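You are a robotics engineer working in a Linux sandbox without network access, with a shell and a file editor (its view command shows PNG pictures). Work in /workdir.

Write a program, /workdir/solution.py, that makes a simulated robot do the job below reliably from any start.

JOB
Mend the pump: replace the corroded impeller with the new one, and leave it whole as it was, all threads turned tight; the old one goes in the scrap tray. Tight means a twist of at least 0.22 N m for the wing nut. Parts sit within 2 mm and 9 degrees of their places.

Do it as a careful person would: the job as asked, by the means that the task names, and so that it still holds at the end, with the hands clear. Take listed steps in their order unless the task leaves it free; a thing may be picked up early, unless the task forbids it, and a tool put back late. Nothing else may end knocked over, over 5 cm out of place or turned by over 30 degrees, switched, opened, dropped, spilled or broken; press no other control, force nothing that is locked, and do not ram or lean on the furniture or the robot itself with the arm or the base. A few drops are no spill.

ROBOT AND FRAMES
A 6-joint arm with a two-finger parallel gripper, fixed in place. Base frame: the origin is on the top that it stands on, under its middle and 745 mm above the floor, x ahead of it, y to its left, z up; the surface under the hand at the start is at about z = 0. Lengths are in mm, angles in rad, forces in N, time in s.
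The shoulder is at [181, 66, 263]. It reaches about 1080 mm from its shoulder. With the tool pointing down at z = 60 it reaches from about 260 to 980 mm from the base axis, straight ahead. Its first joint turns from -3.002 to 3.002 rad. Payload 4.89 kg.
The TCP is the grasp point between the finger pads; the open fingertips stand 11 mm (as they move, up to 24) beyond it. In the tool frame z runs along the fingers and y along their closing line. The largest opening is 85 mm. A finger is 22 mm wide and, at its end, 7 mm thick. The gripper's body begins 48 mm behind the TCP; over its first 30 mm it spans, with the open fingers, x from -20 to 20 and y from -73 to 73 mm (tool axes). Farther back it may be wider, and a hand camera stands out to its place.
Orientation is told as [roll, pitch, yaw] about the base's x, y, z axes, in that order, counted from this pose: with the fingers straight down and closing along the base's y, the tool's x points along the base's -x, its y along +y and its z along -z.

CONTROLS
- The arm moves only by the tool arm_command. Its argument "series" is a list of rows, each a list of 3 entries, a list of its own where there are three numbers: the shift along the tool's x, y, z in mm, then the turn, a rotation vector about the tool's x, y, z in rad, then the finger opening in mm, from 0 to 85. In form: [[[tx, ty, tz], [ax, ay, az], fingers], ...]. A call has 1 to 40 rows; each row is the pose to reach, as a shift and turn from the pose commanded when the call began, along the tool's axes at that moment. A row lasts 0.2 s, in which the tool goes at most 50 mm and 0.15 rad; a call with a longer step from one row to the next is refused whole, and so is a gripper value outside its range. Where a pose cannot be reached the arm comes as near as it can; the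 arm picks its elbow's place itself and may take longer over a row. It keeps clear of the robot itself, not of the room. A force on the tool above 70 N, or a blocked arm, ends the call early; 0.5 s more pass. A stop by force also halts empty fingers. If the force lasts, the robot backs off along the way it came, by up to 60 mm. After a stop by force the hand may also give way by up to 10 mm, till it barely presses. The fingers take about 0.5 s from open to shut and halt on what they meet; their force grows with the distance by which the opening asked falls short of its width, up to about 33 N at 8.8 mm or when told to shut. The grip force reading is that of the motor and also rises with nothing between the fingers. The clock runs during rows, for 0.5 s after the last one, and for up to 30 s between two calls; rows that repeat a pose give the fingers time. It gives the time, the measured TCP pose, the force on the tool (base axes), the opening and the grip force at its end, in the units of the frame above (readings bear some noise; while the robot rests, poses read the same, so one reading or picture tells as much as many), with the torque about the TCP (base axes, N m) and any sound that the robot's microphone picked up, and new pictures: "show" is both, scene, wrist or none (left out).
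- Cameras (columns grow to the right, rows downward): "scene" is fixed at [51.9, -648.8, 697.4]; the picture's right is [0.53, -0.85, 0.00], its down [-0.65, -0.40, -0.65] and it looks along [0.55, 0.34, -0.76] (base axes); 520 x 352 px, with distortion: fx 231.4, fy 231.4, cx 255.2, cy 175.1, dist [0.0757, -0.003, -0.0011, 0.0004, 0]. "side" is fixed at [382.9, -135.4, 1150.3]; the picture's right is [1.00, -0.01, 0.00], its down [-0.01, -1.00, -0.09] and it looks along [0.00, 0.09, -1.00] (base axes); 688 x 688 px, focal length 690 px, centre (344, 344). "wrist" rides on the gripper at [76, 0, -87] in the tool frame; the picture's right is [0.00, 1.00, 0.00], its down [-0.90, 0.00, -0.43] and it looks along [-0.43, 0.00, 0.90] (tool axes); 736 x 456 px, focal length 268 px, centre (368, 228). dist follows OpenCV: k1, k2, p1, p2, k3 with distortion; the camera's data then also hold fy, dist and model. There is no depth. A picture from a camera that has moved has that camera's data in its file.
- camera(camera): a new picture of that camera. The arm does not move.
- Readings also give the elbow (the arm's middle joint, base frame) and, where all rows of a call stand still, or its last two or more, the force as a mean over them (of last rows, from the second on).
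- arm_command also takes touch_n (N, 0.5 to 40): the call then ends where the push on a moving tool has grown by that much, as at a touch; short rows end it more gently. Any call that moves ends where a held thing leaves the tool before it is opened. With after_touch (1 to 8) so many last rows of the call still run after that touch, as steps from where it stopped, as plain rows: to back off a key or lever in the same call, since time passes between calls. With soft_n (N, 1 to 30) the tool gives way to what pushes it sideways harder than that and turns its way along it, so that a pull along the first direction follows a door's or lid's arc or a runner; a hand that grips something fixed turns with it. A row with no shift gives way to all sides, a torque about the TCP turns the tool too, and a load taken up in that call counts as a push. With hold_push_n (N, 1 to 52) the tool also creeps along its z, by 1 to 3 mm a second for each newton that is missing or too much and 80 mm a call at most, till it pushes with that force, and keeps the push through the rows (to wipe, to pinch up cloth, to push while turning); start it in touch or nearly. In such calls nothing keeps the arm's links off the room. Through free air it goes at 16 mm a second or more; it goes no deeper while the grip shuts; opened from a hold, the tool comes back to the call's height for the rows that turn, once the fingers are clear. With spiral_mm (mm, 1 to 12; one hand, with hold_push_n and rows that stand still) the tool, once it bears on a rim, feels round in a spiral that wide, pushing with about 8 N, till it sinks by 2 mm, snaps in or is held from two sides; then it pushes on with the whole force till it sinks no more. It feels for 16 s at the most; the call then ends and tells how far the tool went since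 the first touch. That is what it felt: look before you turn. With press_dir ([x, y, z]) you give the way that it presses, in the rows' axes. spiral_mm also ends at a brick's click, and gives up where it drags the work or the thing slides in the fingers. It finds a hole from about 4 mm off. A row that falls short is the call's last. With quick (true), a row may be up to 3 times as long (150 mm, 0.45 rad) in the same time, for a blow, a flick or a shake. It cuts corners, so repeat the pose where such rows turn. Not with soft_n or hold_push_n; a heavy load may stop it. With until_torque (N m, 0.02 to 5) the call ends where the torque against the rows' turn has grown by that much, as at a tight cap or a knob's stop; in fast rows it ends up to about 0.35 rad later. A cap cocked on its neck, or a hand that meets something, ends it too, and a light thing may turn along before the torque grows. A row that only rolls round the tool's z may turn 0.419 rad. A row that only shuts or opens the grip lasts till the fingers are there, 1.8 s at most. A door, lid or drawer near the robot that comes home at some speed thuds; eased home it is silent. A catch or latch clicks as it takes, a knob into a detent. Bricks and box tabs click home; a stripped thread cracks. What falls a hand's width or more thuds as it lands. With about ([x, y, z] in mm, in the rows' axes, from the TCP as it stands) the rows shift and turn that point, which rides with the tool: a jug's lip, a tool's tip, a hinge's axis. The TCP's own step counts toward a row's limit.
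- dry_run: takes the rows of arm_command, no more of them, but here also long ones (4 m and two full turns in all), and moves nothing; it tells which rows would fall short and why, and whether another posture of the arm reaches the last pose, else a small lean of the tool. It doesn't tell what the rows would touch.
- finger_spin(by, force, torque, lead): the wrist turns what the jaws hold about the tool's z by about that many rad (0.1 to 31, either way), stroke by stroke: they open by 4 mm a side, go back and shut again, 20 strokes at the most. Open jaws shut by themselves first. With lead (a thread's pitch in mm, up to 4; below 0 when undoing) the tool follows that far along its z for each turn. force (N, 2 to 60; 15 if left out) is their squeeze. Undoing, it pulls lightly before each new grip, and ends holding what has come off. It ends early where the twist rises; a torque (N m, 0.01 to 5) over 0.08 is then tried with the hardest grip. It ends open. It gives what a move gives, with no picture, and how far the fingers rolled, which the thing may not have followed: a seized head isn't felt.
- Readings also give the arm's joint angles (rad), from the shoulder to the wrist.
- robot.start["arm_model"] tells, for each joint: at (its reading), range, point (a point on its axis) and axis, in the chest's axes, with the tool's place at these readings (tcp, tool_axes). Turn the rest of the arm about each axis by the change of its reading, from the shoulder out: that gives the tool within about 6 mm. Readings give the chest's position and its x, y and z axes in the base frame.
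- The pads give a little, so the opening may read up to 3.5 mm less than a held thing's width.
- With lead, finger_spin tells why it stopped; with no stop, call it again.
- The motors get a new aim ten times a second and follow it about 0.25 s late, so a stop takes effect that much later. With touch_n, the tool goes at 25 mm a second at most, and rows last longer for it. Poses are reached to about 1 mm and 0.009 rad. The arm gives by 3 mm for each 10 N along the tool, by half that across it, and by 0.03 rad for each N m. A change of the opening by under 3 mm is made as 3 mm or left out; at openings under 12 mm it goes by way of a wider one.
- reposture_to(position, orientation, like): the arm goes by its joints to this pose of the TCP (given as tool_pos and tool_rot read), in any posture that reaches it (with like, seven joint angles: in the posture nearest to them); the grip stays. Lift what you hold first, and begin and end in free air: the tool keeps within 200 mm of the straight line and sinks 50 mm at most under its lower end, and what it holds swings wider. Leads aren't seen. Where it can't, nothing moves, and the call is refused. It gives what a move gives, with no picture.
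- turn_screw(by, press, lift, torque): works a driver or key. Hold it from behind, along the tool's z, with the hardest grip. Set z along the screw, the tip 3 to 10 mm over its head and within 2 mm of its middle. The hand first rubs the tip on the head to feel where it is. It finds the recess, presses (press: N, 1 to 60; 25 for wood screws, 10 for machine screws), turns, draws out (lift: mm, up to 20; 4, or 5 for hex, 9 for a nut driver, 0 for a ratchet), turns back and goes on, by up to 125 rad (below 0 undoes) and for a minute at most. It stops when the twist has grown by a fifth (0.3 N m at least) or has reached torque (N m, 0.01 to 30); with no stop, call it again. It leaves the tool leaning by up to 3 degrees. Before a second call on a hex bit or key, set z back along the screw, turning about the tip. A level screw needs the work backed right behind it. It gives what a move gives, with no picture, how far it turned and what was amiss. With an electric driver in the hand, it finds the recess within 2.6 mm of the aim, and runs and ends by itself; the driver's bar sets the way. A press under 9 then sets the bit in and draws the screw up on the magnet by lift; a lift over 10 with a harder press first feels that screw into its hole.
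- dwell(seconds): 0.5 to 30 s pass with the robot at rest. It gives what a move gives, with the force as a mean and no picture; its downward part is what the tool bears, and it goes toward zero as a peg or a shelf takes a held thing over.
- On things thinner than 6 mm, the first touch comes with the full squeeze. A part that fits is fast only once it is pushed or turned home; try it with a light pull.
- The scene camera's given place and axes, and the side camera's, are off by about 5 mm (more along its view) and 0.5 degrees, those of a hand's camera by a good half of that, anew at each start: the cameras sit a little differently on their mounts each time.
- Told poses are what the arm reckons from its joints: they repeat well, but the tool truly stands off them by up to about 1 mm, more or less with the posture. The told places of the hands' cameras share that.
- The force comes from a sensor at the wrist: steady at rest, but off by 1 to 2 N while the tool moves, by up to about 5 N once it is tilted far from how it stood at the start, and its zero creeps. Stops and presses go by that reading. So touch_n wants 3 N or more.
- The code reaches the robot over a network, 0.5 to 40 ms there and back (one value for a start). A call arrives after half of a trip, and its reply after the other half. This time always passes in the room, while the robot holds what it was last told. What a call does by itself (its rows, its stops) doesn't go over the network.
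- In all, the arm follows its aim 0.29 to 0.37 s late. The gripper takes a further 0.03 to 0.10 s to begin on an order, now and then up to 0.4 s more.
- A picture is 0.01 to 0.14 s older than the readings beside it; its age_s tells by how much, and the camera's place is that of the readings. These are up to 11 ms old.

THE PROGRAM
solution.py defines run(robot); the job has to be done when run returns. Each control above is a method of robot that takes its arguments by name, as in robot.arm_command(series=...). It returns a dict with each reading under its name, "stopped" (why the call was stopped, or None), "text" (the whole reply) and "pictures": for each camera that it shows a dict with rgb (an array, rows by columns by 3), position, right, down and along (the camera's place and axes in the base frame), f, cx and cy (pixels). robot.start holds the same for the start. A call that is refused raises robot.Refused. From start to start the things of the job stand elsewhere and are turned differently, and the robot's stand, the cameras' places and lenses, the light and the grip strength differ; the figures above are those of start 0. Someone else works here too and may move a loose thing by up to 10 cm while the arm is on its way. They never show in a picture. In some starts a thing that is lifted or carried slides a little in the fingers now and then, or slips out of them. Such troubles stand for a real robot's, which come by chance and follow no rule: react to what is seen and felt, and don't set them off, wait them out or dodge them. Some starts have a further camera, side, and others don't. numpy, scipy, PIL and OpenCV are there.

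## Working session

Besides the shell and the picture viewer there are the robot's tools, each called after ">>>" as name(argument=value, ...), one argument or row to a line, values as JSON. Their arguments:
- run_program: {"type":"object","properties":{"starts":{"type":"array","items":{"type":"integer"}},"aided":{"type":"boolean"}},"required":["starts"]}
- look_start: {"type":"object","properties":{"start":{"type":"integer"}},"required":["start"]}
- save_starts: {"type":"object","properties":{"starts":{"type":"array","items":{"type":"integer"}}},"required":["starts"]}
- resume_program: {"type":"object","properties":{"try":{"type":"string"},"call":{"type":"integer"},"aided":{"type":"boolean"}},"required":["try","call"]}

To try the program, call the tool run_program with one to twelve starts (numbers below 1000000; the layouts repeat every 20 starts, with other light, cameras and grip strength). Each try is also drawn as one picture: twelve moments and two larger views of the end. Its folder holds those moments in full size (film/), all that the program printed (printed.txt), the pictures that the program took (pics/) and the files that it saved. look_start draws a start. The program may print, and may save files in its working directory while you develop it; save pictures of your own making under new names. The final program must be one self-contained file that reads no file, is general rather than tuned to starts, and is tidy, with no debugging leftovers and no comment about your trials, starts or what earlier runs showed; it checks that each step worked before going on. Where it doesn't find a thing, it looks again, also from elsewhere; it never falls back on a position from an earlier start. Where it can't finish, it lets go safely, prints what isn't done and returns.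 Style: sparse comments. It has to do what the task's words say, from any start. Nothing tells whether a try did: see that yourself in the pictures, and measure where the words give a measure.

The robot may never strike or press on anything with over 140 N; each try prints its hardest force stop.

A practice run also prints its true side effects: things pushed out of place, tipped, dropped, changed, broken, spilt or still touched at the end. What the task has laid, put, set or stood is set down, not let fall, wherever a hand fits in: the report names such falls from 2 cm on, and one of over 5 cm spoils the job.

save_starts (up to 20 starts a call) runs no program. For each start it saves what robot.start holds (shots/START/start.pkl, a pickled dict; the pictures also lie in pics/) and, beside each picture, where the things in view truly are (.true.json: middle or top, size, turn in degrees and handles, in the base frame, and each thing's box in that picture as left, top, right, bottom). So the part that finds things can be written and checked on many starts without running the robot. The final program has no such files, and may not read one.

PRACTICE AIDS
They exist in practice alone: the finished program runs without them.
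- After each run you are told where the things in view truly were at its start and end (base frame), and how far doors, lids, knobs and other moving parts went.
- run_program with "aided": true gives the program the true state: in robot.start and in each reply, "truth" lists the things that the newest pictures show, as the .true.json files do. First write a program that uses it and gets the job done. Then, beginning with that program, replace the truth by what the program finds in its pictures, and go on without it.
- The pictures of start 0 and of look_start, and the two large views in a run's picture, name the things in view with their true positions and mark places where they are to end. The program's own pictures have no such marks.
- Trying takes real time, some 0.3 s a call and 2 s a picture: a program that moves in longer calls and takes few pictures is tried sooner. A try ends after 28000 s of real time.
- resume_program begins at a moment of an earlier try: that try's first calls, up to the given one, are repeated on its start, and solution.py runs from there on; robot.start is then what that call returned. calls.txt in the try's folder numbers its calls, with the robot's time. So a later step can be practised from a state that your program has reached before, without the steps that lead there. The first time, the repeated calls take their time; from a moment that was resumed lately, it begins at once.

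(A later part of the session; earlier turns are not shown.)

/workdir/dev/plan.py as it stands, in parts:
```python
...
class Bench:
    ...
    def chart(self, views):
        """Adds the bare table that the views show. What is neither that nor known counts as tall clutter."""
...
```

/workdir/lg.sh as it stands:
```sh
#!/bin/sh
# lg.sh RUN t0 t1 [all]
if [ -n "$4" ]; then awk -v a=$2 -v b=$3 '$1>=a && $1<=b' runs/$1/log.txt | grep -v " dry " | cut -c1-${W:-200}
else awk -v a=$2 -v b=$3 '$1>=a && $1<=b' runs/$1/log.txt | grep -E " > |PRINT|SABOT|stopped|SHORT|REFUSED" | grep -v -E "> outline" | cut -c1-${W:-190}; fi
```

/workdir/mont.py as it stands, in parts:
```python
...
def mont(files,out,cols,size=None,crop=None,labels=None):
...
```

>>> run_program(
  starts=[40,41,42,43,44,45,46,47,48,49],
  aided=true,
)

```text
start 40: the program ran to its end; ended at 799 s after 264 calls; force stops 0; side effects: none; picture: runs/036_start40/film.png
truly, at the start (base frame, mm): new impeller middle [560.0, -93.0, 13.0], turned 31.0 degrees; pump cover middle [387.0, -179.0, 176.0], turned -45.0 degrees; wing nut middle [349.0, -120.0, 171.0], turned -45.0 degrees; wing nut middle [445.0, -216.0, 171.0], turned -45.0 degrees; corroded impeller middle [397.0, -168.0, 165.0], turned -45.0 degrees; scrap tray inside top [643.0, -202.0, 4.0], turned 142.0 degrees; scrap tray middle [643.0, -202.0, 14.0], turned 142.0 degrees
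truly, at the end (base frame, mm): new impeller middle [397.0, -169.0, 165.0], turned 45.0 degrees; pump cover middle [387.0, -180.0, 176.0], turned -45.0 degrees; wing nut middle [349.0, -120.0, 171.0], turned 167.0 degrees; wing nut middle [445.0, -216.0, 171.0], turned 7.0 degrees; corroded impeller middle [643.0, -203.0, 17.0], turned -32.0 degrees; scrap tray inside top [643.0, -202.0, 4.0], turned 142.0 degrees; scrap tray middle [643.0, -202.0, 14.0], turned 142.0 degrees
272 Trying again: the second wing nut slipped out
791 The pump is mended.

start 41: the program ran to its end; ended at 683 s after 217 calls; force stops 0; side effects: none; picture: runs/036_start41/film.png
truly, at the start (base frame, mm): new impeller middle [460.0, -323.0, 13.0], turned 34.0 degrees; pump cover middle [316.0, -179.0, 176.0], turned -45.0 degrees; wing nut middle [279.0, -120.0, 171.0], turned -45.0 degrees; wing nut middle [375.0, -216.0, 171.0], turned -45.0 degrees; corroded impeller middle [327.0, -168.0, 165.0], turned -45.0 degrees; scrap tray inside top [629.0, -325.0, 4.0], turned -45.0 degrees; pump leaflet middle [257.0, 263.0, 133.0], turned -63.0 degrees
truly, at the end (base frame, mm): new impeller middle [327.0, -168.0, 165.0], turned 43.0 degrees; pump cover middle [316.0, -178.0, 176.0], turned -45.0 degrees; wing nut middle [279.0, -120.0, 171.0], turned -30.0 degrees; wing nut middle [375.0, -216.0, 171.0], turned 9.0 degrees; corroded impeller middle [629.0, -324.0, 17.0], turned -42.0 degrees; scrap tray inside top [629.0, -325.0, 4.0], turned -45.0 degrees; scrap tray middle [629.0, -325.0, 14.0], turned -45.0 degrees
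674 The pump is mended.

start 42: the program ran to its end; ended at 702 s after 223 calls; force stops 0; side effects: none; picture: runs/036_start42/film.png
truly, at the start (base frame, mm): new impeller middle [618.0, -286.0, 13.0], turned 178.0 degrees; pump cover middle [351.0, -356.0, 176.0], turned -45.0 degrees; wing nut middle [314.0, -297.0, 171.0], turned -45.0 degrees; wing nut middle [410.0, -393.0, 171.0], turned -45.0 degrees; corroded impeller middle [362.0, -345.0, 165.0], turned -45.0 degrees; scrap tray inside top [665.0, -502.0, 4.0], turned -45.0 degrees
truly, at the end (base frame, mm): new impeller middle [362.0, -345.0, 165.0], turned 135.0 degrees; pump cover middle [351.0, -356.0, 176.0], turned -45.0 degrees; wing nut middle [314.0, -297.0, 171.0], turned -40.0 degrees; wing nut middle [410.0, -393.0, 171.0], turned 9.0 degrees; corroded impeller middle [664.0, -502.0, 17.0], turned -50.0 degrees; scrap tray inside top [665.0, -502.0, 4.0], turned -45.0 degrees; scrap tray middle [665.0, -502.0, 14.0], turned -45.0 degrees
694 The pump is mended.

start 43: the program ran to its end; ended at 663 s after 218 calls; force stops 0; side effects: none; picture: runs/036_start43/film.png
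truly, at the start (base frame, mm): new impeller middle [410.0, -390.0, 13.0], turned -150.0 degrees; pump cover middle [245.0, -320.0, 176.0], turned -45.0 degrees; wing nut middle [208.0, -262.0, 171.0], turned -45.0 degrees; wing nut middle [304.0, -358.0, 171.0], turned -45.0 degrees; corroded impeller middle [256.0, -310.0, 165.0], turned -45.0 degrees; scrap tray inside top [559.0, -467.0, 4.0], turned -45.0 degrees
truly, at the end (base frame, mm): new impeller middle [256.0, -310.0, 165.0], turned -136.0 degrees; pump cover middle [245.0, -320.0, 176.0], turned -45.0 degrees; wing nut middle [208.0, -262.0, 171.0], turned -57.0 degrees; wing nut middle [304.0, -358.0, 171.0], turned 2.0 degrees; corroded impeller middle [558.0, -467.0, 17.0], turned -55.0 degrees; scrap tray inside top [559.0, -467.0, 4.0], turned -45.0 degrees; scrap tray middle [559.0, -467.0, 14.0], turned -45.0 degrees
655 The pump is mended.

start 44: the program ran to its end; ended at 673 s after 219 calls; force stops 0; side effects: none; picture: runs/036_start44/film.png
truly, at the start (base frame, mm): new impeller middle [473.0, -306.0, 13.0], turned -54.0 degrees; pump cover middle [281.0, -285.0, 176.0], turned -45.0 degrees; wing nut middle [243.0, -226.0, 171.0], turned -45.0 degrees; wing nut middle [339.0, -322.0, 171.0], turned -45.0 degrees; corroded impeller middle [291.0, -274.0, 165.0], turned -45.0 degrees; scrap tray inside top [594.0, -431.0, 4.0], turned -45.0 degrees
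truly, at the end (base frame, mm): new impeller middle [291.0, -274.0, 165.0], turned -49.0 degrees; pump cover middle [281.0, -285.0, 176.0], turned -45.0 degrees; wing nut middle [243.0, -226.0, 171.0], turned -48.0 degrees; wing nut middle [339.0, -322.0, 171.0], turned 6.0 degrees; corroded impeller middle [594.0, -432.0, 17.0], turned -50.0 degrees; scrap tray inside top [594.0, -431.0, 4.0], turned -45.0 degrees; scrap tray middle [594.0, -431.0, 14.0], turned -45.0 degrees
664 The pump is mended.

start 45: the program ran to its end; ended at 976 s after 274 calls; force stops 0; side effects: tp cover on the floor; picture: runs/036_start45/film.png
truly, at the start (base frame, mm): new impeller middle [675.0, -307.0, 13.0], turned -150.0 degrees; pump cover middle [422.0, -356.0, 176.0], turned -45.0 degrees; wing nut middle [385.0, -297.0, 171.0], turned -45.0 degrees; wing nut middle [481.0, -393.0, 171.0], turned -45.0 degrees; corroded impeller middle [433.0, -345.0, 165.0], turned -45.0 degrees; scrap tray inside top [643.0, -502.0, 4.0], turned 25.0 degrees; pump leaflet middle [413.0, 54.0, 133.0], turned -24.0 degrees
truly, at the end (base frame, mm): new impeller middle [675.0, -307.0, 13.0], turned -150.0 degrees; pump cover middle [92.0, -747.0, -698.0], turned 83.0 degrees; wing nut middle [205.0, -344.0, 11.0], turned -88.0 degrees; wing nut middle [488.0, -577.0, 11.0], turned -64.0 degrees; corroded impeller middle [433.0, -345.0, 165.0], turned -45.0 degrees; scrap tray inside top [643.0, -502.0, 4.0], turned 25.0 degrees; scrap tray middle [643.0, -502.0, 14.0], turned 25.0 degrees
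303 Trying again: the cover slipped out
949 Stopped: the cover wasn't found. Not done: lifting off the cover, scrapping the corroded impeller, fitting the new impeller, fitting the cover, screwing on the second wing nut, screwing on the first wing nut.

start 46: the program ran to its end; ended at 683 s after 213 calls; force stops 0; side effects: none; picture: runs/036_start46/film.png
truly, at the start (base frame, mm): new impeller middle [463.0, -218.0, 13.0], turned -132.0 degrees; pump cover middle [281.0, -214.0, 176.0], turned -45.0 degrees; wing nut middle [243.0, -156.0, 171.0], turned -45.0 degrees; wing nut middle [339.0, -252.0, 171.0], turned -45.0 degrees; corroded impeller middle [291.0, -204.0, 165.0], turned -45.0 degrees; scrap tray inside top [537.0, -354.0, 4.0], turned 106.0 degrees
truly, at the end (base frame, mm): new impeller middle [292.0, -204.0, 165.0], turned -135.0 degrees; pump cover middle [281.0, -214.0, 176.0], turned -45.0 degrees; wing nut middle [243.0, -156.0, 171.0], turned -41.0 degrees; wing nut middle [339.0, -252.0, 171.0], turned 16.0 degrees; corroded impeller middle [538.0, -355.0, 17.0], turned -50.0 degrees; scrap tray inside top [537.0, -354.0, 4.0], turned 106.0 degrees; scrap tray middle [537.0, -354.0, 14.0], turned 106.0 degrees
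675 The pump is mended.

start 47: the program ran to its end; ended at 906 s after 303 calls; force stops 0; side effects: none; picture: runs/036_start47/film.png
truly, at the start (base frame, mm): new impeller middle [505.0, -475.0, 13.0], turned -40.0 degrees; pump cover middle [351.0, -356.0, 176.0], turned -45.0 degrees; wing nut middle [314.0, -297.0, 171.0], turned -45.0 degrees; wing nut middle [410.0, -393.0, 171.0], turned -45.0 degrees; corroded impeller middle [362.0, -345.0, 165.0], turned -45.0 degrees; scrap tray inside top [665.0, -502.0, 4.0], turned -45.0 degrees; scrap tray middle [665.0, -502.0, 14.0], turned -45.0 degrees
truly, at the end (base frame, mm): new impeller middle [362.0, -345.0, 165.0], turned -44.0 degrees; pump cover middle [352.0, -356.0, 176.0], turned -45.0 degrees; wing nut middle [314.0, -297.0, 171.0], turned -42.0 degrees; wing nut middle [410.0, -393.0, 171.0], turned 7.0 degrees; corroded impeller middle [664.0, -501.0, 17.0], turned -50.0 degrees; scrap tray inside top [665.0, -502.0, 4.0], turned -45.0 degrees; scrap tray middle [665.0, -502.0, 14.0], turned -45.0 degrees
302 Trying again: the cover slipped out
354 Trying again: the cover slipped out
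494 Trying again: the new impeller slipped out
897 The pump is mended.

start 48: the program ran to its end; ended at 671 s after 209 calls; force stops 0; side effects: none; picture: runs/036_start48/film.png
truly, at the start (base frame, mm): new impeller middle [353.0, -374.0, 13.0], turned -135.0 degrees; pump cover middle [245.0, -250.0, 176.0], turned -45.0 degrees; wing nut middle [208.0, -191.0, 171.0], turned -45.0 degrees; wing nut middle [304.0, -287.0, 171.0], turned -45.0 degrees; corroded impeller middle [256.0, -239.0, 165.0], turned -45.0 degrees; scrap tray inside top [559.0, -396.0, 4.0], turned -45.0 degrees
truly, at the end (base frame, mm): new impeller middle [256.0, -239.0, 165.0], turned 45.0 degrees; pump cover middle [245.0, -250.0, 176.0], turned -45.0 degrees; wing nut middle [208.0, -191.0, 171.0], turned -51.0 degrees; wing nut middle [495.0, -215.0, 11.0], turned -24.0 degrees; corroded impeller middle [559.0, -396.0, 17.0], turned -50.0 degrees; scrap tray inside top [559.0, -396.0, 4.0], turned -45.0 degrees
156 Trying again: the first wing nut slipped out
495 Trying again: the second wing nut wasn't where it had been seen
662 Stopped: the second wing nut is tight but not down on the cover. Not done: screwing on the second wing nut, screwing on the first wing nut.

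start 49: the program ran to its end; ended at 696 s after 228 calls; force stops 0; side effects: none; picture: runs/036_start49/film.png
truly, at the start (base frame, mm): new impeller middle [481.0, -398.0, 13.0], turned 55.0 degrees; pump cover middle [316.0, -320.0, 176.0], turned -45.0 degrees; wing nut middle [279.0, -262.0, 171.0], turned -45.0 degrees; wing nut middle [375.0, -358.0, 171.0], turned -45.0 degrees; corroded impeller middle [327.0, -310.0, 165.0], turned -45.0 degrees; scrap tray inside top [629.0, -467.0, 4.0], turned -45.0 degrees
truly, at the end (base frame, mm): new impeller middle [327.0, -309.0, 165.0], turned 44.0 degrees; pump cover middle [316.0, -321.0, 176.0], turned -45.0 degrees; wing nut middle [279.0, -262.0, 171.0], turned -45.0 degrees; wing nut middle [375.0, -358.0, 171.0], turned 14.0 degrees; corroded impeller middle [628.0, -466.0, 17.0], turned -50.0 degrees; scrap tray inside top [629.0, -467.0, 4.0], turned -45.0 degrees; scrap tray middle [629.0, -467.0, 14.0], turned -45.0 degrees
688 The pump is mended.
```

```bash
cd /workdir && W=230 ./lg.sh 036_start45 255 310 all; echo; W=230 ./lg.sh 036_start48 645 672 all
```

```text
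 259.9 #63 take_off/unscrew 31  [384.9, -296.6, 204.4] [0.0, -0.0, 0.52] w 4.0 F [-0.18, -0.21, 0.65] Tz 0.0    
 268.3 #64 unscrew/caught 3  [384.9, -296.9, 207.4] [0.0, -0.0, 0.52] w 4.0 F [0.36, -0.27, 0.5] Tz -0.01    
 269.5 #64   > hold second wing nut in hand [ 0. -0. 36.] 0.0s
 269.5 #65 take_off/lift 6  [385.0, -296.9, 232.4] [0.0, -0.0, 0.52] w 4.0 F [0.9, 0.4, -0.6] Tz -0.02    
 271.3 #65   > spots second wing nut [[205.0, -344.0, 0.0], [217.0, -388.0, 0.0], [733.0, -388.0, 0.0]] 0.1s
 271.3 #67 park/set_down 27  [205.2, -344.0, 56.4] [0.0, -0.0, -1.54] w 4.0 F [0.6, 0.1, 0.5] Tz 0.01    
 277.8 #68 park/set_down 18 {'touch_n': 3} [205.1, -343.8, 36.7] [0.0, -0.0, -1.54] w 4.0 F [-0.6, 0.2, 0.0] Tz 0.01 stopped in row 12: the force on the tool changed by as much as was ask   
 280.7 #69 set_down/release 3  [205.1, -343.8, 36.6] [0.0, -0.0, -1.54] w 22.0 F [-0.67, 0.24, 0.33] Tz 0.01    
 282.1 #70 park/set_down 6  [205.2, -343.7, 71.3] [0.0, -0.0, -1.54] w 22.0 F [-0.1, -0.4, -0.1] Tz 0.0    
 283.9 #72 lift_cover/take 19  [432.7, -344.7, 268.2] [-0.0, 0.0, -0.79] w 64.1 F [-0.44, -0.15, 0.11] Tz -0.01    d011_take
 291.7 #72   > outline [0.048, 0.126, -0.0, 0.0, -0.0, -0.02] share 0.84
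 291.7 #72   > refit cover [432.6, -343.8, 150.0] y-45.0 t0 TRUE [432.6, -345.4, 176.0] y-45.0 t0 0.1s
 291.7 #73 lift_cover/take 10 {'touch_n': 5} [432.5, -345.0, 228.6] [-0.0, 0.0, -0.79] w 64.1 F [0.1, 0.1, 0.6] Tz -0.01    d012_take
 294.5 #73   > outline [-0.069, -0.074, -0.002, 0.0, 0.0, -0.02] share 0.81
 294.5 #73   > refit cover [432.6, -343.9, 150.0] y-44.9 t0 TRUE [432.6, -345.4, 176.0] y-45.0 t0 0.1s
 294.5 #74 lift_cover/take 7 {'touch_n': 5} [432.4, -344.9, 203.6] [-0.0, 0.0, -0.79] w 64.1 F [0.1, 0.5, 0.3] Tz 0.01    d013_take
 296.7 #74   > outline [1.261, -1.116, -0.001, -0.0, -0.0, -0.022] share 0.77
 296.7 #74   > refit cover [432.8, -344.0, 150.0] y-45.0 t0 TRUE [432.6, -345.4, 176.0] y-45.0 t0 0.1s
 296.7 #74   > grasp cover PLAIN  w 40 yaw -0.79 lean [0. 0. 0.]
 296.7 #75 take/close_on 2  [432.7, -344.2, 204.0] [0.0, -0.0, -0.78] w 64.1 F [0.3, 0.7, 0.6] Tz -0.01    
 297.9 #76 take/close_on 3  [432.5, -344.4, 204.1] [-0.0, -0.0, -0.78] w 40.0 F [0.29, 0.96, 0.92] Tz 0.03    
 299.4 #76   > hold cover in hand [ 0.2  0.  54.1] 0.0s
 299.4 #77 lift_cover/lift 6  [432.6, -343.9, 228.9] [0.0, -0.0, -0.78] w 40.0 F [-0.2, -0.4, -4.4] Tz -0.02    
 301.2 #77   > spots cover [[349.0, -544.0, 0.0], [717.0, -148.0, 0.0], [729.0, -192.0, 0.0]] 0.1s
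 301.2 #79 park/set_down 17  [386.2, -455.3, 217.1] [0.0, 0.0, -1.07] w 0.0 F [1.0, -0.4, 0.7] Tz 0.02 stopped in row 7: the held thing left the tool; the commanded pose is    
 303.4 #80 park/set_down 0 {'seconds': 2} [386.2, -455.4, 217.1] [0.0, 0.0, -1.07] w 0.0 F [0.58, -0.16, 0.55] Tz 0.01  thud  
 303.4 #80 PRINT Trying again: the cover slipped out
 303.4 #82 sweeps/look_round 21  [416.1, -428.9, 330.3] [-0.0, 0.0, 0.71] w 85.1 F [0.0, -0.64, -0.14] Tz -0.01    d014_look_round

 647.0 #198 screw_on/tighten 9 {'until_torque': 0.15} [207.4, -191.0, 195.8] [-0.0, 0.0, -3.07] w 4.1 F [-0.1, 0.2, 0.7] Tz 0.04    
 649.5 #199 screw_on/tighten 20  [207.7, -191.0, 196.4] [0.0, 0.0, 0.07] w 4.1 F [-0.19, 0.74, 0.66] Tz 0.03    
 654.9 #200 screw_on/tighten 9 {'until_torque': 0.15} [207.6, -191.0, 196.3] [0.0, -0.0, -0.82] w 4.1 F [0.8, -0.1, 1.5] Tz -0.2 stopped in row 5: the torque grew by the amount asked; the commanded p   
 656.4 #201 screw_on/tighten 2  [207.7, -191.0, 196.3] [0.0, -0.0, -0.77] w 4.1 F [-0.3, 0.3, 0.5] Tz 0.26    
 657.5 #202 screw_on/tighten 2  [207.7, -191.0, 196.3] [0.0, -0.0, -0.84] w 4.1 F [-1.4, 2.0, 1.2] Tz 0.25    
 658.6 #203 screw_on/tighten 2  [207.7, -190.9, 196.3] [0.0, -0.0, -0.9] w 4.3 F [-0.6, -2.5, 0.6] Tz 0.38    
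 659.7 #204 screw_on/tighten 3  [207.7, -190.9, 196.2] [0.0, -0.0, -0.92] w 19.9 F [-0.23, 0.16, 0.19] Tz 0.0    
 661.2 #205 screw_on/tighten 2  [208.5, -190.9, 222.1] [0.0, -0.0, -0.92] w 19.9 F [0.0, 0.1, 0.5] Tz -0.03    d049_tighten
 662.3 #205   > match [207.8, -190.6, 160.0] y-51.7 t0 0.89 0.0s
 662.3 #205   > refit second wing nut [207.8, -190.6, 160.0] y-51.7 t0 TRUE [208.0, -191.0, 171.0] y-51.0 t0 0.0s
 662.3 #205 PRINT Stopped: the second wing nut is tight but not down on the cover. Not done: screwing on the second wing nut, screwing on the first wing nut.
 662.3 #206 run/withdraw 3  [208.5, -190.9, 222.1] [0.0, -0.0, -0.92] w 37.9 F [0.01, 0.13, 0.5] Tz -0.03    
 663.9 #207 run/withdraw 6 {'touch_n': 10} [208.1, -190.6, 252.1] [0.0, -0.0, -0.92] w 37.9 F [-0.1, 0.4, 0.1] Tz -0.04    
 665.8 #209 run/withdraw 7 {'touch_n': 15} [208.7, -191.4, 329.6] [-0.0, 0.0, -1.03] w 37.9 F [0.21, 0.37, -0.57] Tz -0.03    
```

```bash
cd /workdir && W=230 ./lg.sh 036_start47 280 360 all | grep -v "match\|outline\|look_" ; cat mont.py; cat runs/036_start45/printed.txt | tail; ls runs/036_start45 | head -80 | tr '\n' ' '
```

```text
 281.0 #70 park/set_down 6  [489.4, -621.4, 70.6] [0.0, -0.0, -1.14] w 21.9 F [-0.6, -0.3, 0.7] Tz -0.03    
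 282.9 #72 lift_cover/take 24  [362.8, -344.5, 268.8] [-0.0, -0.0, -0.79] w 64.0 F [-0.08, -0.02, 0.19] Tz -0.01    d011_take
 291.7 #72   > refit cover [361.8, -345.0, 150.0] y-45.1 t0 TRUE [361.6, -345.4, 176.0] y-45.0 t0 0.1s
 291.7 #73 lift_cover/take 10 {'touch_n': 5} [362.8, -344.7, 229.0] [-0.0, -0.0, -0.79] w 64.0 F [-0.4, -1.4, 0.3] Tz -0.01    d012_take
 294.5 #73   > refit cover [361.8, -345.0, 150.0] y-45.1 t0 TRUE [361.6, -345.4, 176.0] y-45.0 t0 0.1s
 294.5 #74 lift_cover/take 7 {'touch_n': 5} [362.6, -344.7, 204.0] [-0.0, -0.0, -0.79] w 64.0 F [-1.1, 0.3, 1.1] Tz -0.01    d013_take
 296.8 #74   > refit cover [361.9, -344.9, 150.0] y-45.1 t0 TRUE [361.6, -345.4, 176.0] y-45.0 t0 0.1s
 296.8 #74   > grasp cover PLAIN  w 40 yaw -0.79 lean [0. 0. 0.]
 296.8 #75 take/close_on 2  [362.6, -344.7, 204.1] [-0.0, -0.0, -0.79] w 64.0 F [-1.1, 0.6, 0.9] Tz -0.01    
 298.1 #76 take/close_on 3  [362.5, -344.6, 204.3] [-0.0, -0.0, -0.79] w 40.0 F [-1.26, -0.03, 1.67] Tz 0.03    
 299.8 #76   > hold cover in hand [ 0.3  0.  54.3] 0.0s
 299.8 #77 lift_cover/lift 6  [362.3, -344.6, 229.3] [-0.0, -0.0, -0.79] w 0.0 F [-1.0, 0.5, -0.2] Tz -0.01 stopped in row 6: the held thing left the tool; the commanded pose is    
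 301.7 #78 lift_cover/lift 0 {'seconds': 2} [362.3, -344.6, 229.0] [-0.0, -0.0, -0.79] w 0.0 F [-0.91, 0.31, -0.1] Tz -0.01    
 301.7 #78 PRINT Trying again: the cover slipped out
 318.0 #84   > candidates cover [[362.0, -345.0, 179.0]] 2.7s
 332.8 #90   > examine cover [361.4, -344.6, 149.9] y-44.9 t0 TRUE [361.6, -344.4, 176.0] y-45.0 t0 1.0s
 332.8 #92 lift_cover/take 20  [361.3, -344.6, 269.1] [-0.0, 0.0, -0.78] w 64.0 F [0.4, -0.6, -0.7] Tz 0.0    d020_take
 341.3 #92   > refit cover [361.7, -344.5, 149.9] y-44.9 t0 TRUE [361.6, -344.4, 176.0] y-45.0 t0 0.1s
 341.3 #93 lift_cover/take 10 {'touch_n': 5} [361.3, -345.0, 228.7] [-0.0, 0.0, -0.78] w 64.0 F [-0.8, 0.0, 0.7] Tz 0.01    d021_take
 344.2 #93   > refit cover [361.4, -344.5, 149.9] y-44.9 t0 TRUE [361.6, -344.4, 176.0] y-45.0 t0 0.1s
 344.2 #94 lift_cover/take 7 {'touch_n': 5} [361.1, -344.4, 204.1] [-0.0, 0.0, -0.78] w 64.0 F [-0.3, 0.4, 0.7] Tz 0.01    d022_take
 346.4 #94   > refit cover [361.6, -344.6, 149.9] y-44.9 t0 TRUE [361.6, -344.4, 176.0] y-45.0 t0 0.1s
 346.4 #94   > grasp cover PLAIN  w 40 yaw -0.78 lean [0. 0. 0.]
 346.4 #95 take/close_on 2  [361.5, -345.0, 204.1] [-0.0, 0.0, -0.78] w 64.0 F [-0.6, -0.7, 0.5] Tz 0.0    
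 347.7 #96 take/close_on 3  [362.0, -344.7, 204.2] [0.0, 0.0, -0.78] w 40.0 F [-1.23, -0.64, 2.06] Tz -0.12    
 349.2 #96   > hold cover in hand [ 0.2  0.  54.3] 0.0s
 349.2 #97 lift_cover/lift 6  [362.0, -344.6, 227.4] [0.01, 0.0, -0.78] w 40.0 F [-0.5, -0.9, -5.3] Tz -0.02    
 351.1 #97   > spots cover [[594.0, -165.0, 0.0], [534.0, -177.0, 0.0], [570.0, -205.0, 0.0]] 0.1s
 351.1 #99 park/set_down 16  [467.2, -262.3, 233.2] [-0.0, 0.0, -0.67] w 0.0 F [-0.6, -0.8, 0.8] Tz -0.01 stopped in row 7: the held thing left the tool; the commanded pose is  thud  
 353.5 #100 park/set_down 0 {'seconds': 2} [467.1, -262.4, 233.3] [-0.0, 0.0, -0.67] w 0.0 F [-0.44, -0.5, 0.9] Tz -0.01    
 353.5 #100 PRINT Trying again: the cover slipped out
import sys, numpy as np
from PIL import Image, ImageDraw
def mont(files,out,cols,size=None,crop=None,labels=None):
    ims=[]
    for i,f in enumerate(files):
        im=Image.open(f).convert('RGB') if isinstance(f,str) else Image.fromarray(f)
        if crop: im=im.crop(crop)
        if size: im=im.resize(size,Image.LANCZOS)
        ImageDraw.Draw(im).text((3,3),str(labels[i]) if labels else (f[-28:] if isinstance(f,str) else str(i)),fill=(255,255,0))
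        ims.append(im)
    w=max(i.size[0] for i in ims);h=max(i.size[1] for i in ims)
    rows=(len(ims)+cols-1)//cols
    M=Image.new('RGB',(w*cols,h*rows))
    for i,im in enumerate(ims): M.paste(im,((i%cols)*w,(i//cols)*h))
    M.save(out)

def shots(R,t0,t1):
    import re
    out=[]
    for l in open('/workdir/runs/'+R+'/log.txt'):
        m=re.search(r'(d\d\d\d_\w+)',l)
        try: t=float(l.split()[0])
        except: continue
        if m and t0<=t<=t1: out.append('/workdir/runs/'+R+'/'+m.group(1)+'.png')
    return out
303 Trying again: the cover slipped out
949 Stopped: the cover wasn't found. Not done: lifting off the cover, scrapping the corroded impeller, fitting the new impeller, fitting the cover, screwing on the second wing nut, screwing on the first wing nut.
cal.pkl calls.txt chart.png d000_survey.json d000_survey.png d001_look_round.json d001_look_round.png d002_look_round.json d002_look_round.png d003_look_round.json d003_look_round.png d004_survey.json d004_survey.png d005_survey.json d005_survey.png d006_survey.json d006_survey.png d007_survey.json d007_survey.png d008_survey.json d008_survey.png d009_over_nut.json d009_over_nut.png d010_over_nut.json d010_over_nut.png d011_take.json d011_take.png d012_take.json d012_take.png d013_take.json d013_take.png d014_look_round.json d014_look_round.png d015_look_round.json d015_look_round.png d016_look_round.json d016_look_round.png d017_look_closely.json d017_look_closely.png d018_look_closely.json d018_look_closely.png d019_look_closely.json d019_look_closely.png d020_look_round.json d020_look_round.png d021_look_round.json d021_look_round.png d022_look_round.json d022_look_round.png d023_look_closely.json d023_look_closely.png d024_look_closely.json d024_look_closely.png d025_look_closely.json d025_look_closely.png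 d026_look_round.json d026_look_round.png d027_look_round.json d027_look_round.png d028_look_round.json d028_look_round.png d029_look_closely.json d029_look_closely.png d030_look_closely.json d030_look_closely.png d031_look_closely.json d031_look_closely.png d032_look_round.json d032_look_round.png d033_look_round.json d033_look_round.png d034_look_round.json d034_look_round.png d035_look_closely.json d035_look_closely.png d036_look_closely.json d036_look_closely.png d037_look_closely.json d037_look_closely.png d038_look_closely.json 
```

```bash
cd /workdir && python3 -c "
from mont import *
mont(['runs/036_start%d/chart.png'%i for i in range(40,50)],'v/a.png',5,(300,300))"; cat sm.py
```

```text
import sys,glob,re
for R in sorted(glob.glob('runs/%s_*'%sys.argv[1])):
    out=[];cur=None
    for l in open(R+'/log.txt'):
        t=l.split()[0] if l.strip() else ''
        if 'SABOTAGE' in l: cur=['%s %s z%s:'%(R[-7:],t,re.search(r'(-?\d+)\.\]',l).group(1))]; out.append(cur)
        if cur is None: continue
        m=re.search(r'> examine .*?(None|\] y\S+ t(\d+)).*?(TRUE .* t(\S+))? \S+s$',l)
        if m:
            s='ex%s/%s'%(m.group(2) or 'X',m.group(4))
            if cur[-1]!=s or 'X' in s: cur.append(s)
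        m=re.search(r'> grasp .*?([A-Z]+) .*?w (\d+)',l)
        if m: cur.append(m.group(1)[0]+m.group(2))
        if 'Trying again' in l: cur.append('!'+' '.join(l.split()[-3:]))
        if 'RECOVERED' in l: cur.append('OK'+l.split()[-1]); cur=None
        elif 'FAIL' in l: cur.append('FAIL'); cur=None
        if 'passed its limit' in l or 'was blocked (' in l: (cur or []).append('HIT@'+t)
    for c in out:
        s=' '.join(c)
        if len(sys.argv)>2 or not re.fullmatch(r'.*: (ex\d+/\S+ )([FLR]\d+ )?P\d+ OK\d+',s): print(s[:260])
    print(R[-7:],len(out),'drops')
```

View /workdir/v/a.png

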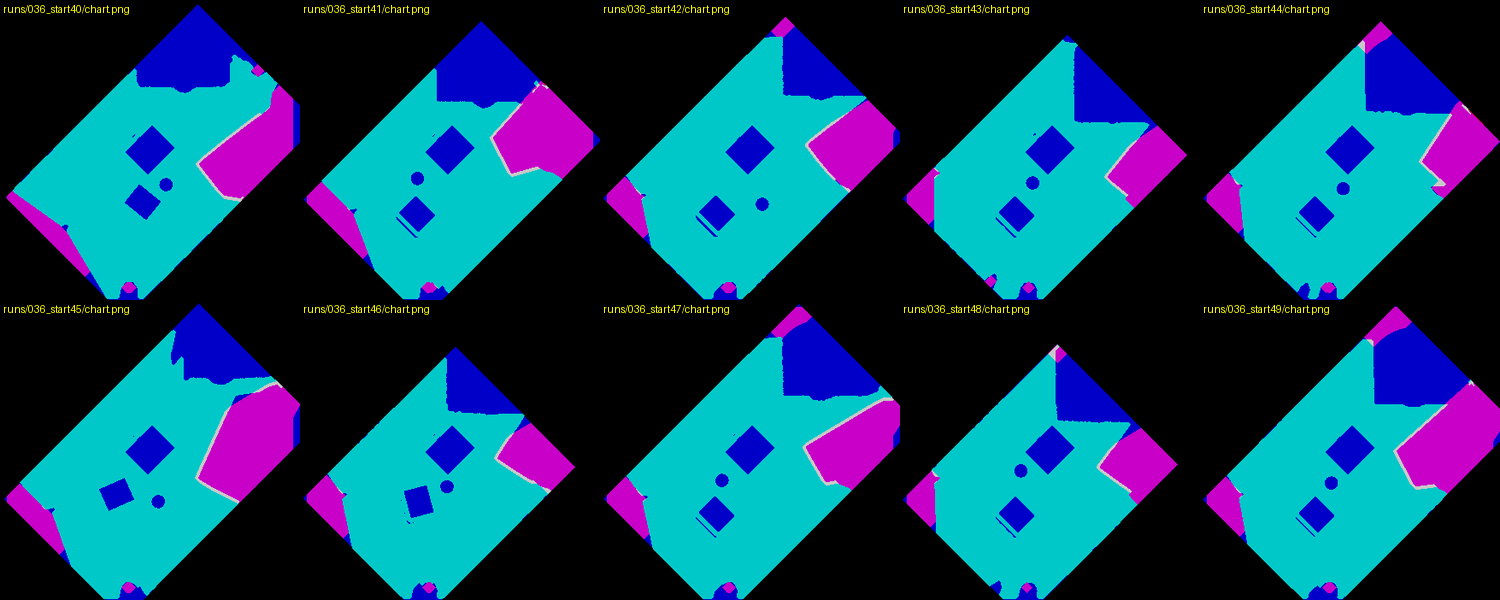

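```bash
cd /workdir && cat dev/t14.py dev/off.py; ls runs | cut -d_ -f1 | sort | uniq -c | tail -14
```

```text
exec(open('/workdir/dev/off.py').read())
ims=[];lab=[];done=set()
for R in sorted(glob.glob('/workdir/runs/0[23]*_start*'),reverse=True):
    n=int(R.split('_start')[1])
    if n%20 in done or not os.path.exists(R+'/cal.pkl'): continue
    done.add(n%20); cal=loadcal(R); vs=[mkview(f,cal) for f in files(R,'look_round')[:3]]
    ths=[]
    for nm,x in (('scrap tray',Tray('t')),('new impeller',Impeller('n','brass'))):
        o=[o for v in vs for o in things(v.picture,nm)]
        if o: x.seen(tplace(o[0])); ths.append(x)
    b=Bench(Place(cal['c'],rz(cal['yaw'])),ths,None); t=time.time(); b.chart(vs); t=time.time()-t
    cl=np.array([v.read(v.clear,b.points) for v in vs]); rgb=np.array([[v.read(v.picture['rgb'][...,c].astype(np.float32),b.points) for c in range(3)] for v in vs])
    im=(np.einsum('vcij,vij->ijc',rgb,cl)/(cl.sum(0)[...,None]+1e-3)).clip(0,255).astype(np.uint8).copy()
    for m,c in ((b.table,(0,0,255)),(b.clutter,(255,255,0)),(b.bulk,(255,0,0))):
        im[m&~ndimage.binary_erosion(m)]=c
    ims.append(im[15:-15,30:]); lab.append('%s %.1fs'%(os.path.basename(R),t))
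mont(ims,'/workdir/v/a.png',5,(385,385),labels=lab)
import sys,json,glob,time,os,pickle
sys.path.insert(0,'/workdir')
from PIL import Image
from mont import mont
for part in ('arm','see','parts','plan'):
    if os.path.exists('/workdir/dev/%s.py'%part): exec(open('/workdir/dev/%s.py'%part).read())
np.set_printoptions(precision=2,suppress=True,linewidth=200)
def pic(f):
    d=json.load(open(f.replace('.png','.json')))
    p={k:(np.array(v,float) if isinstance(v,list) else v) for k,v in d.items()}
    p['rgb']=np.array(Image.open(f).convert('RGB')); return p
def handof(p):
    A=Rotation.from_euler('xyz',p['tool_rot']).as_matrix(); y=math.atan2(A[1,0]-A[0,1],A[0,0]+A[1,1])
    return Pose(p['tool_pos'],y,p['width'],Rotation.from_matrix(A@rz(-y)).as_rotvec())
def files(R,*tags): return sorted(f for t in tags for f in glob.glob(R+'/d???_'+t+'.png'))
def things(p,name): return [o for o in json.loads(p['truth']) if o['name']==name]
def tplace(o):
    y=math.radians(o['yaw']); q=np.array(o.get('centre',o.get('top')),float)
    if o['name']=='pump cover': q=q+rz(y)@[0,15,0]
    if 'centre' in o: q[2]-=o['size'][2]/2
    return Place(q,rz(y))
RUNS=sorted(glob.glob('/workdir/runs/01[567]_*'))
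def mkview(f,cal):
    p=pic(f); return View(p,cal['tint'],cal['mount'],handof(p))
def loadcal(R): return pickle.load(open(R+'/cal.pkl','rb'))
def overlay(v,pts,scale=3,half=70,col=(255,0,255),img=None):
    uv=v.project(pts); c=np.round((uv.max(0)+uv.min(0))/2).astype(int)
    M=np.float32([[scale,0,-(c[0]-half)*scale],[0,scale,-(c[1]-half)*scale]])
    src=v.picture['rgb'] if img is None else np.repeat((img.clip(0,1)*255).astype(np.uint8)[...,None],3,2)
    im=cv2.warpAffine(src,M,(2*half*scale,)*2,flags=cv2.INTER_CUBIC)
    for q in uv: cv2.circle(im,tuple(np.round((q-c+half)*scale*16).astype(int)),12,col,-1,cv2.LINE_AA,4)
    return im
class _R: pass
def mkarm(n):
    r=_R(); r.start=pickle.load(open('/workdir/shots/%d/start.pkl'%(n%40),'rb')); return Arm(r)
_arms={}
def mkview(f,cal):
    n=int(f.split('_start')[1].split('/')[0]); a=_arms.get(n) or _arms.setdefault(n,mkarm(n))
    p=pic(f); h=handof(p); return View(p,cal['tint'],cal['mount'],h,a.body(h))
      9 024
     12 025
      1 026
      1 027
     12 028
     12 029
     12 030
      2 031
     12 032
      3 033
      2 034
     12 035
     10 036
      1 x015
```

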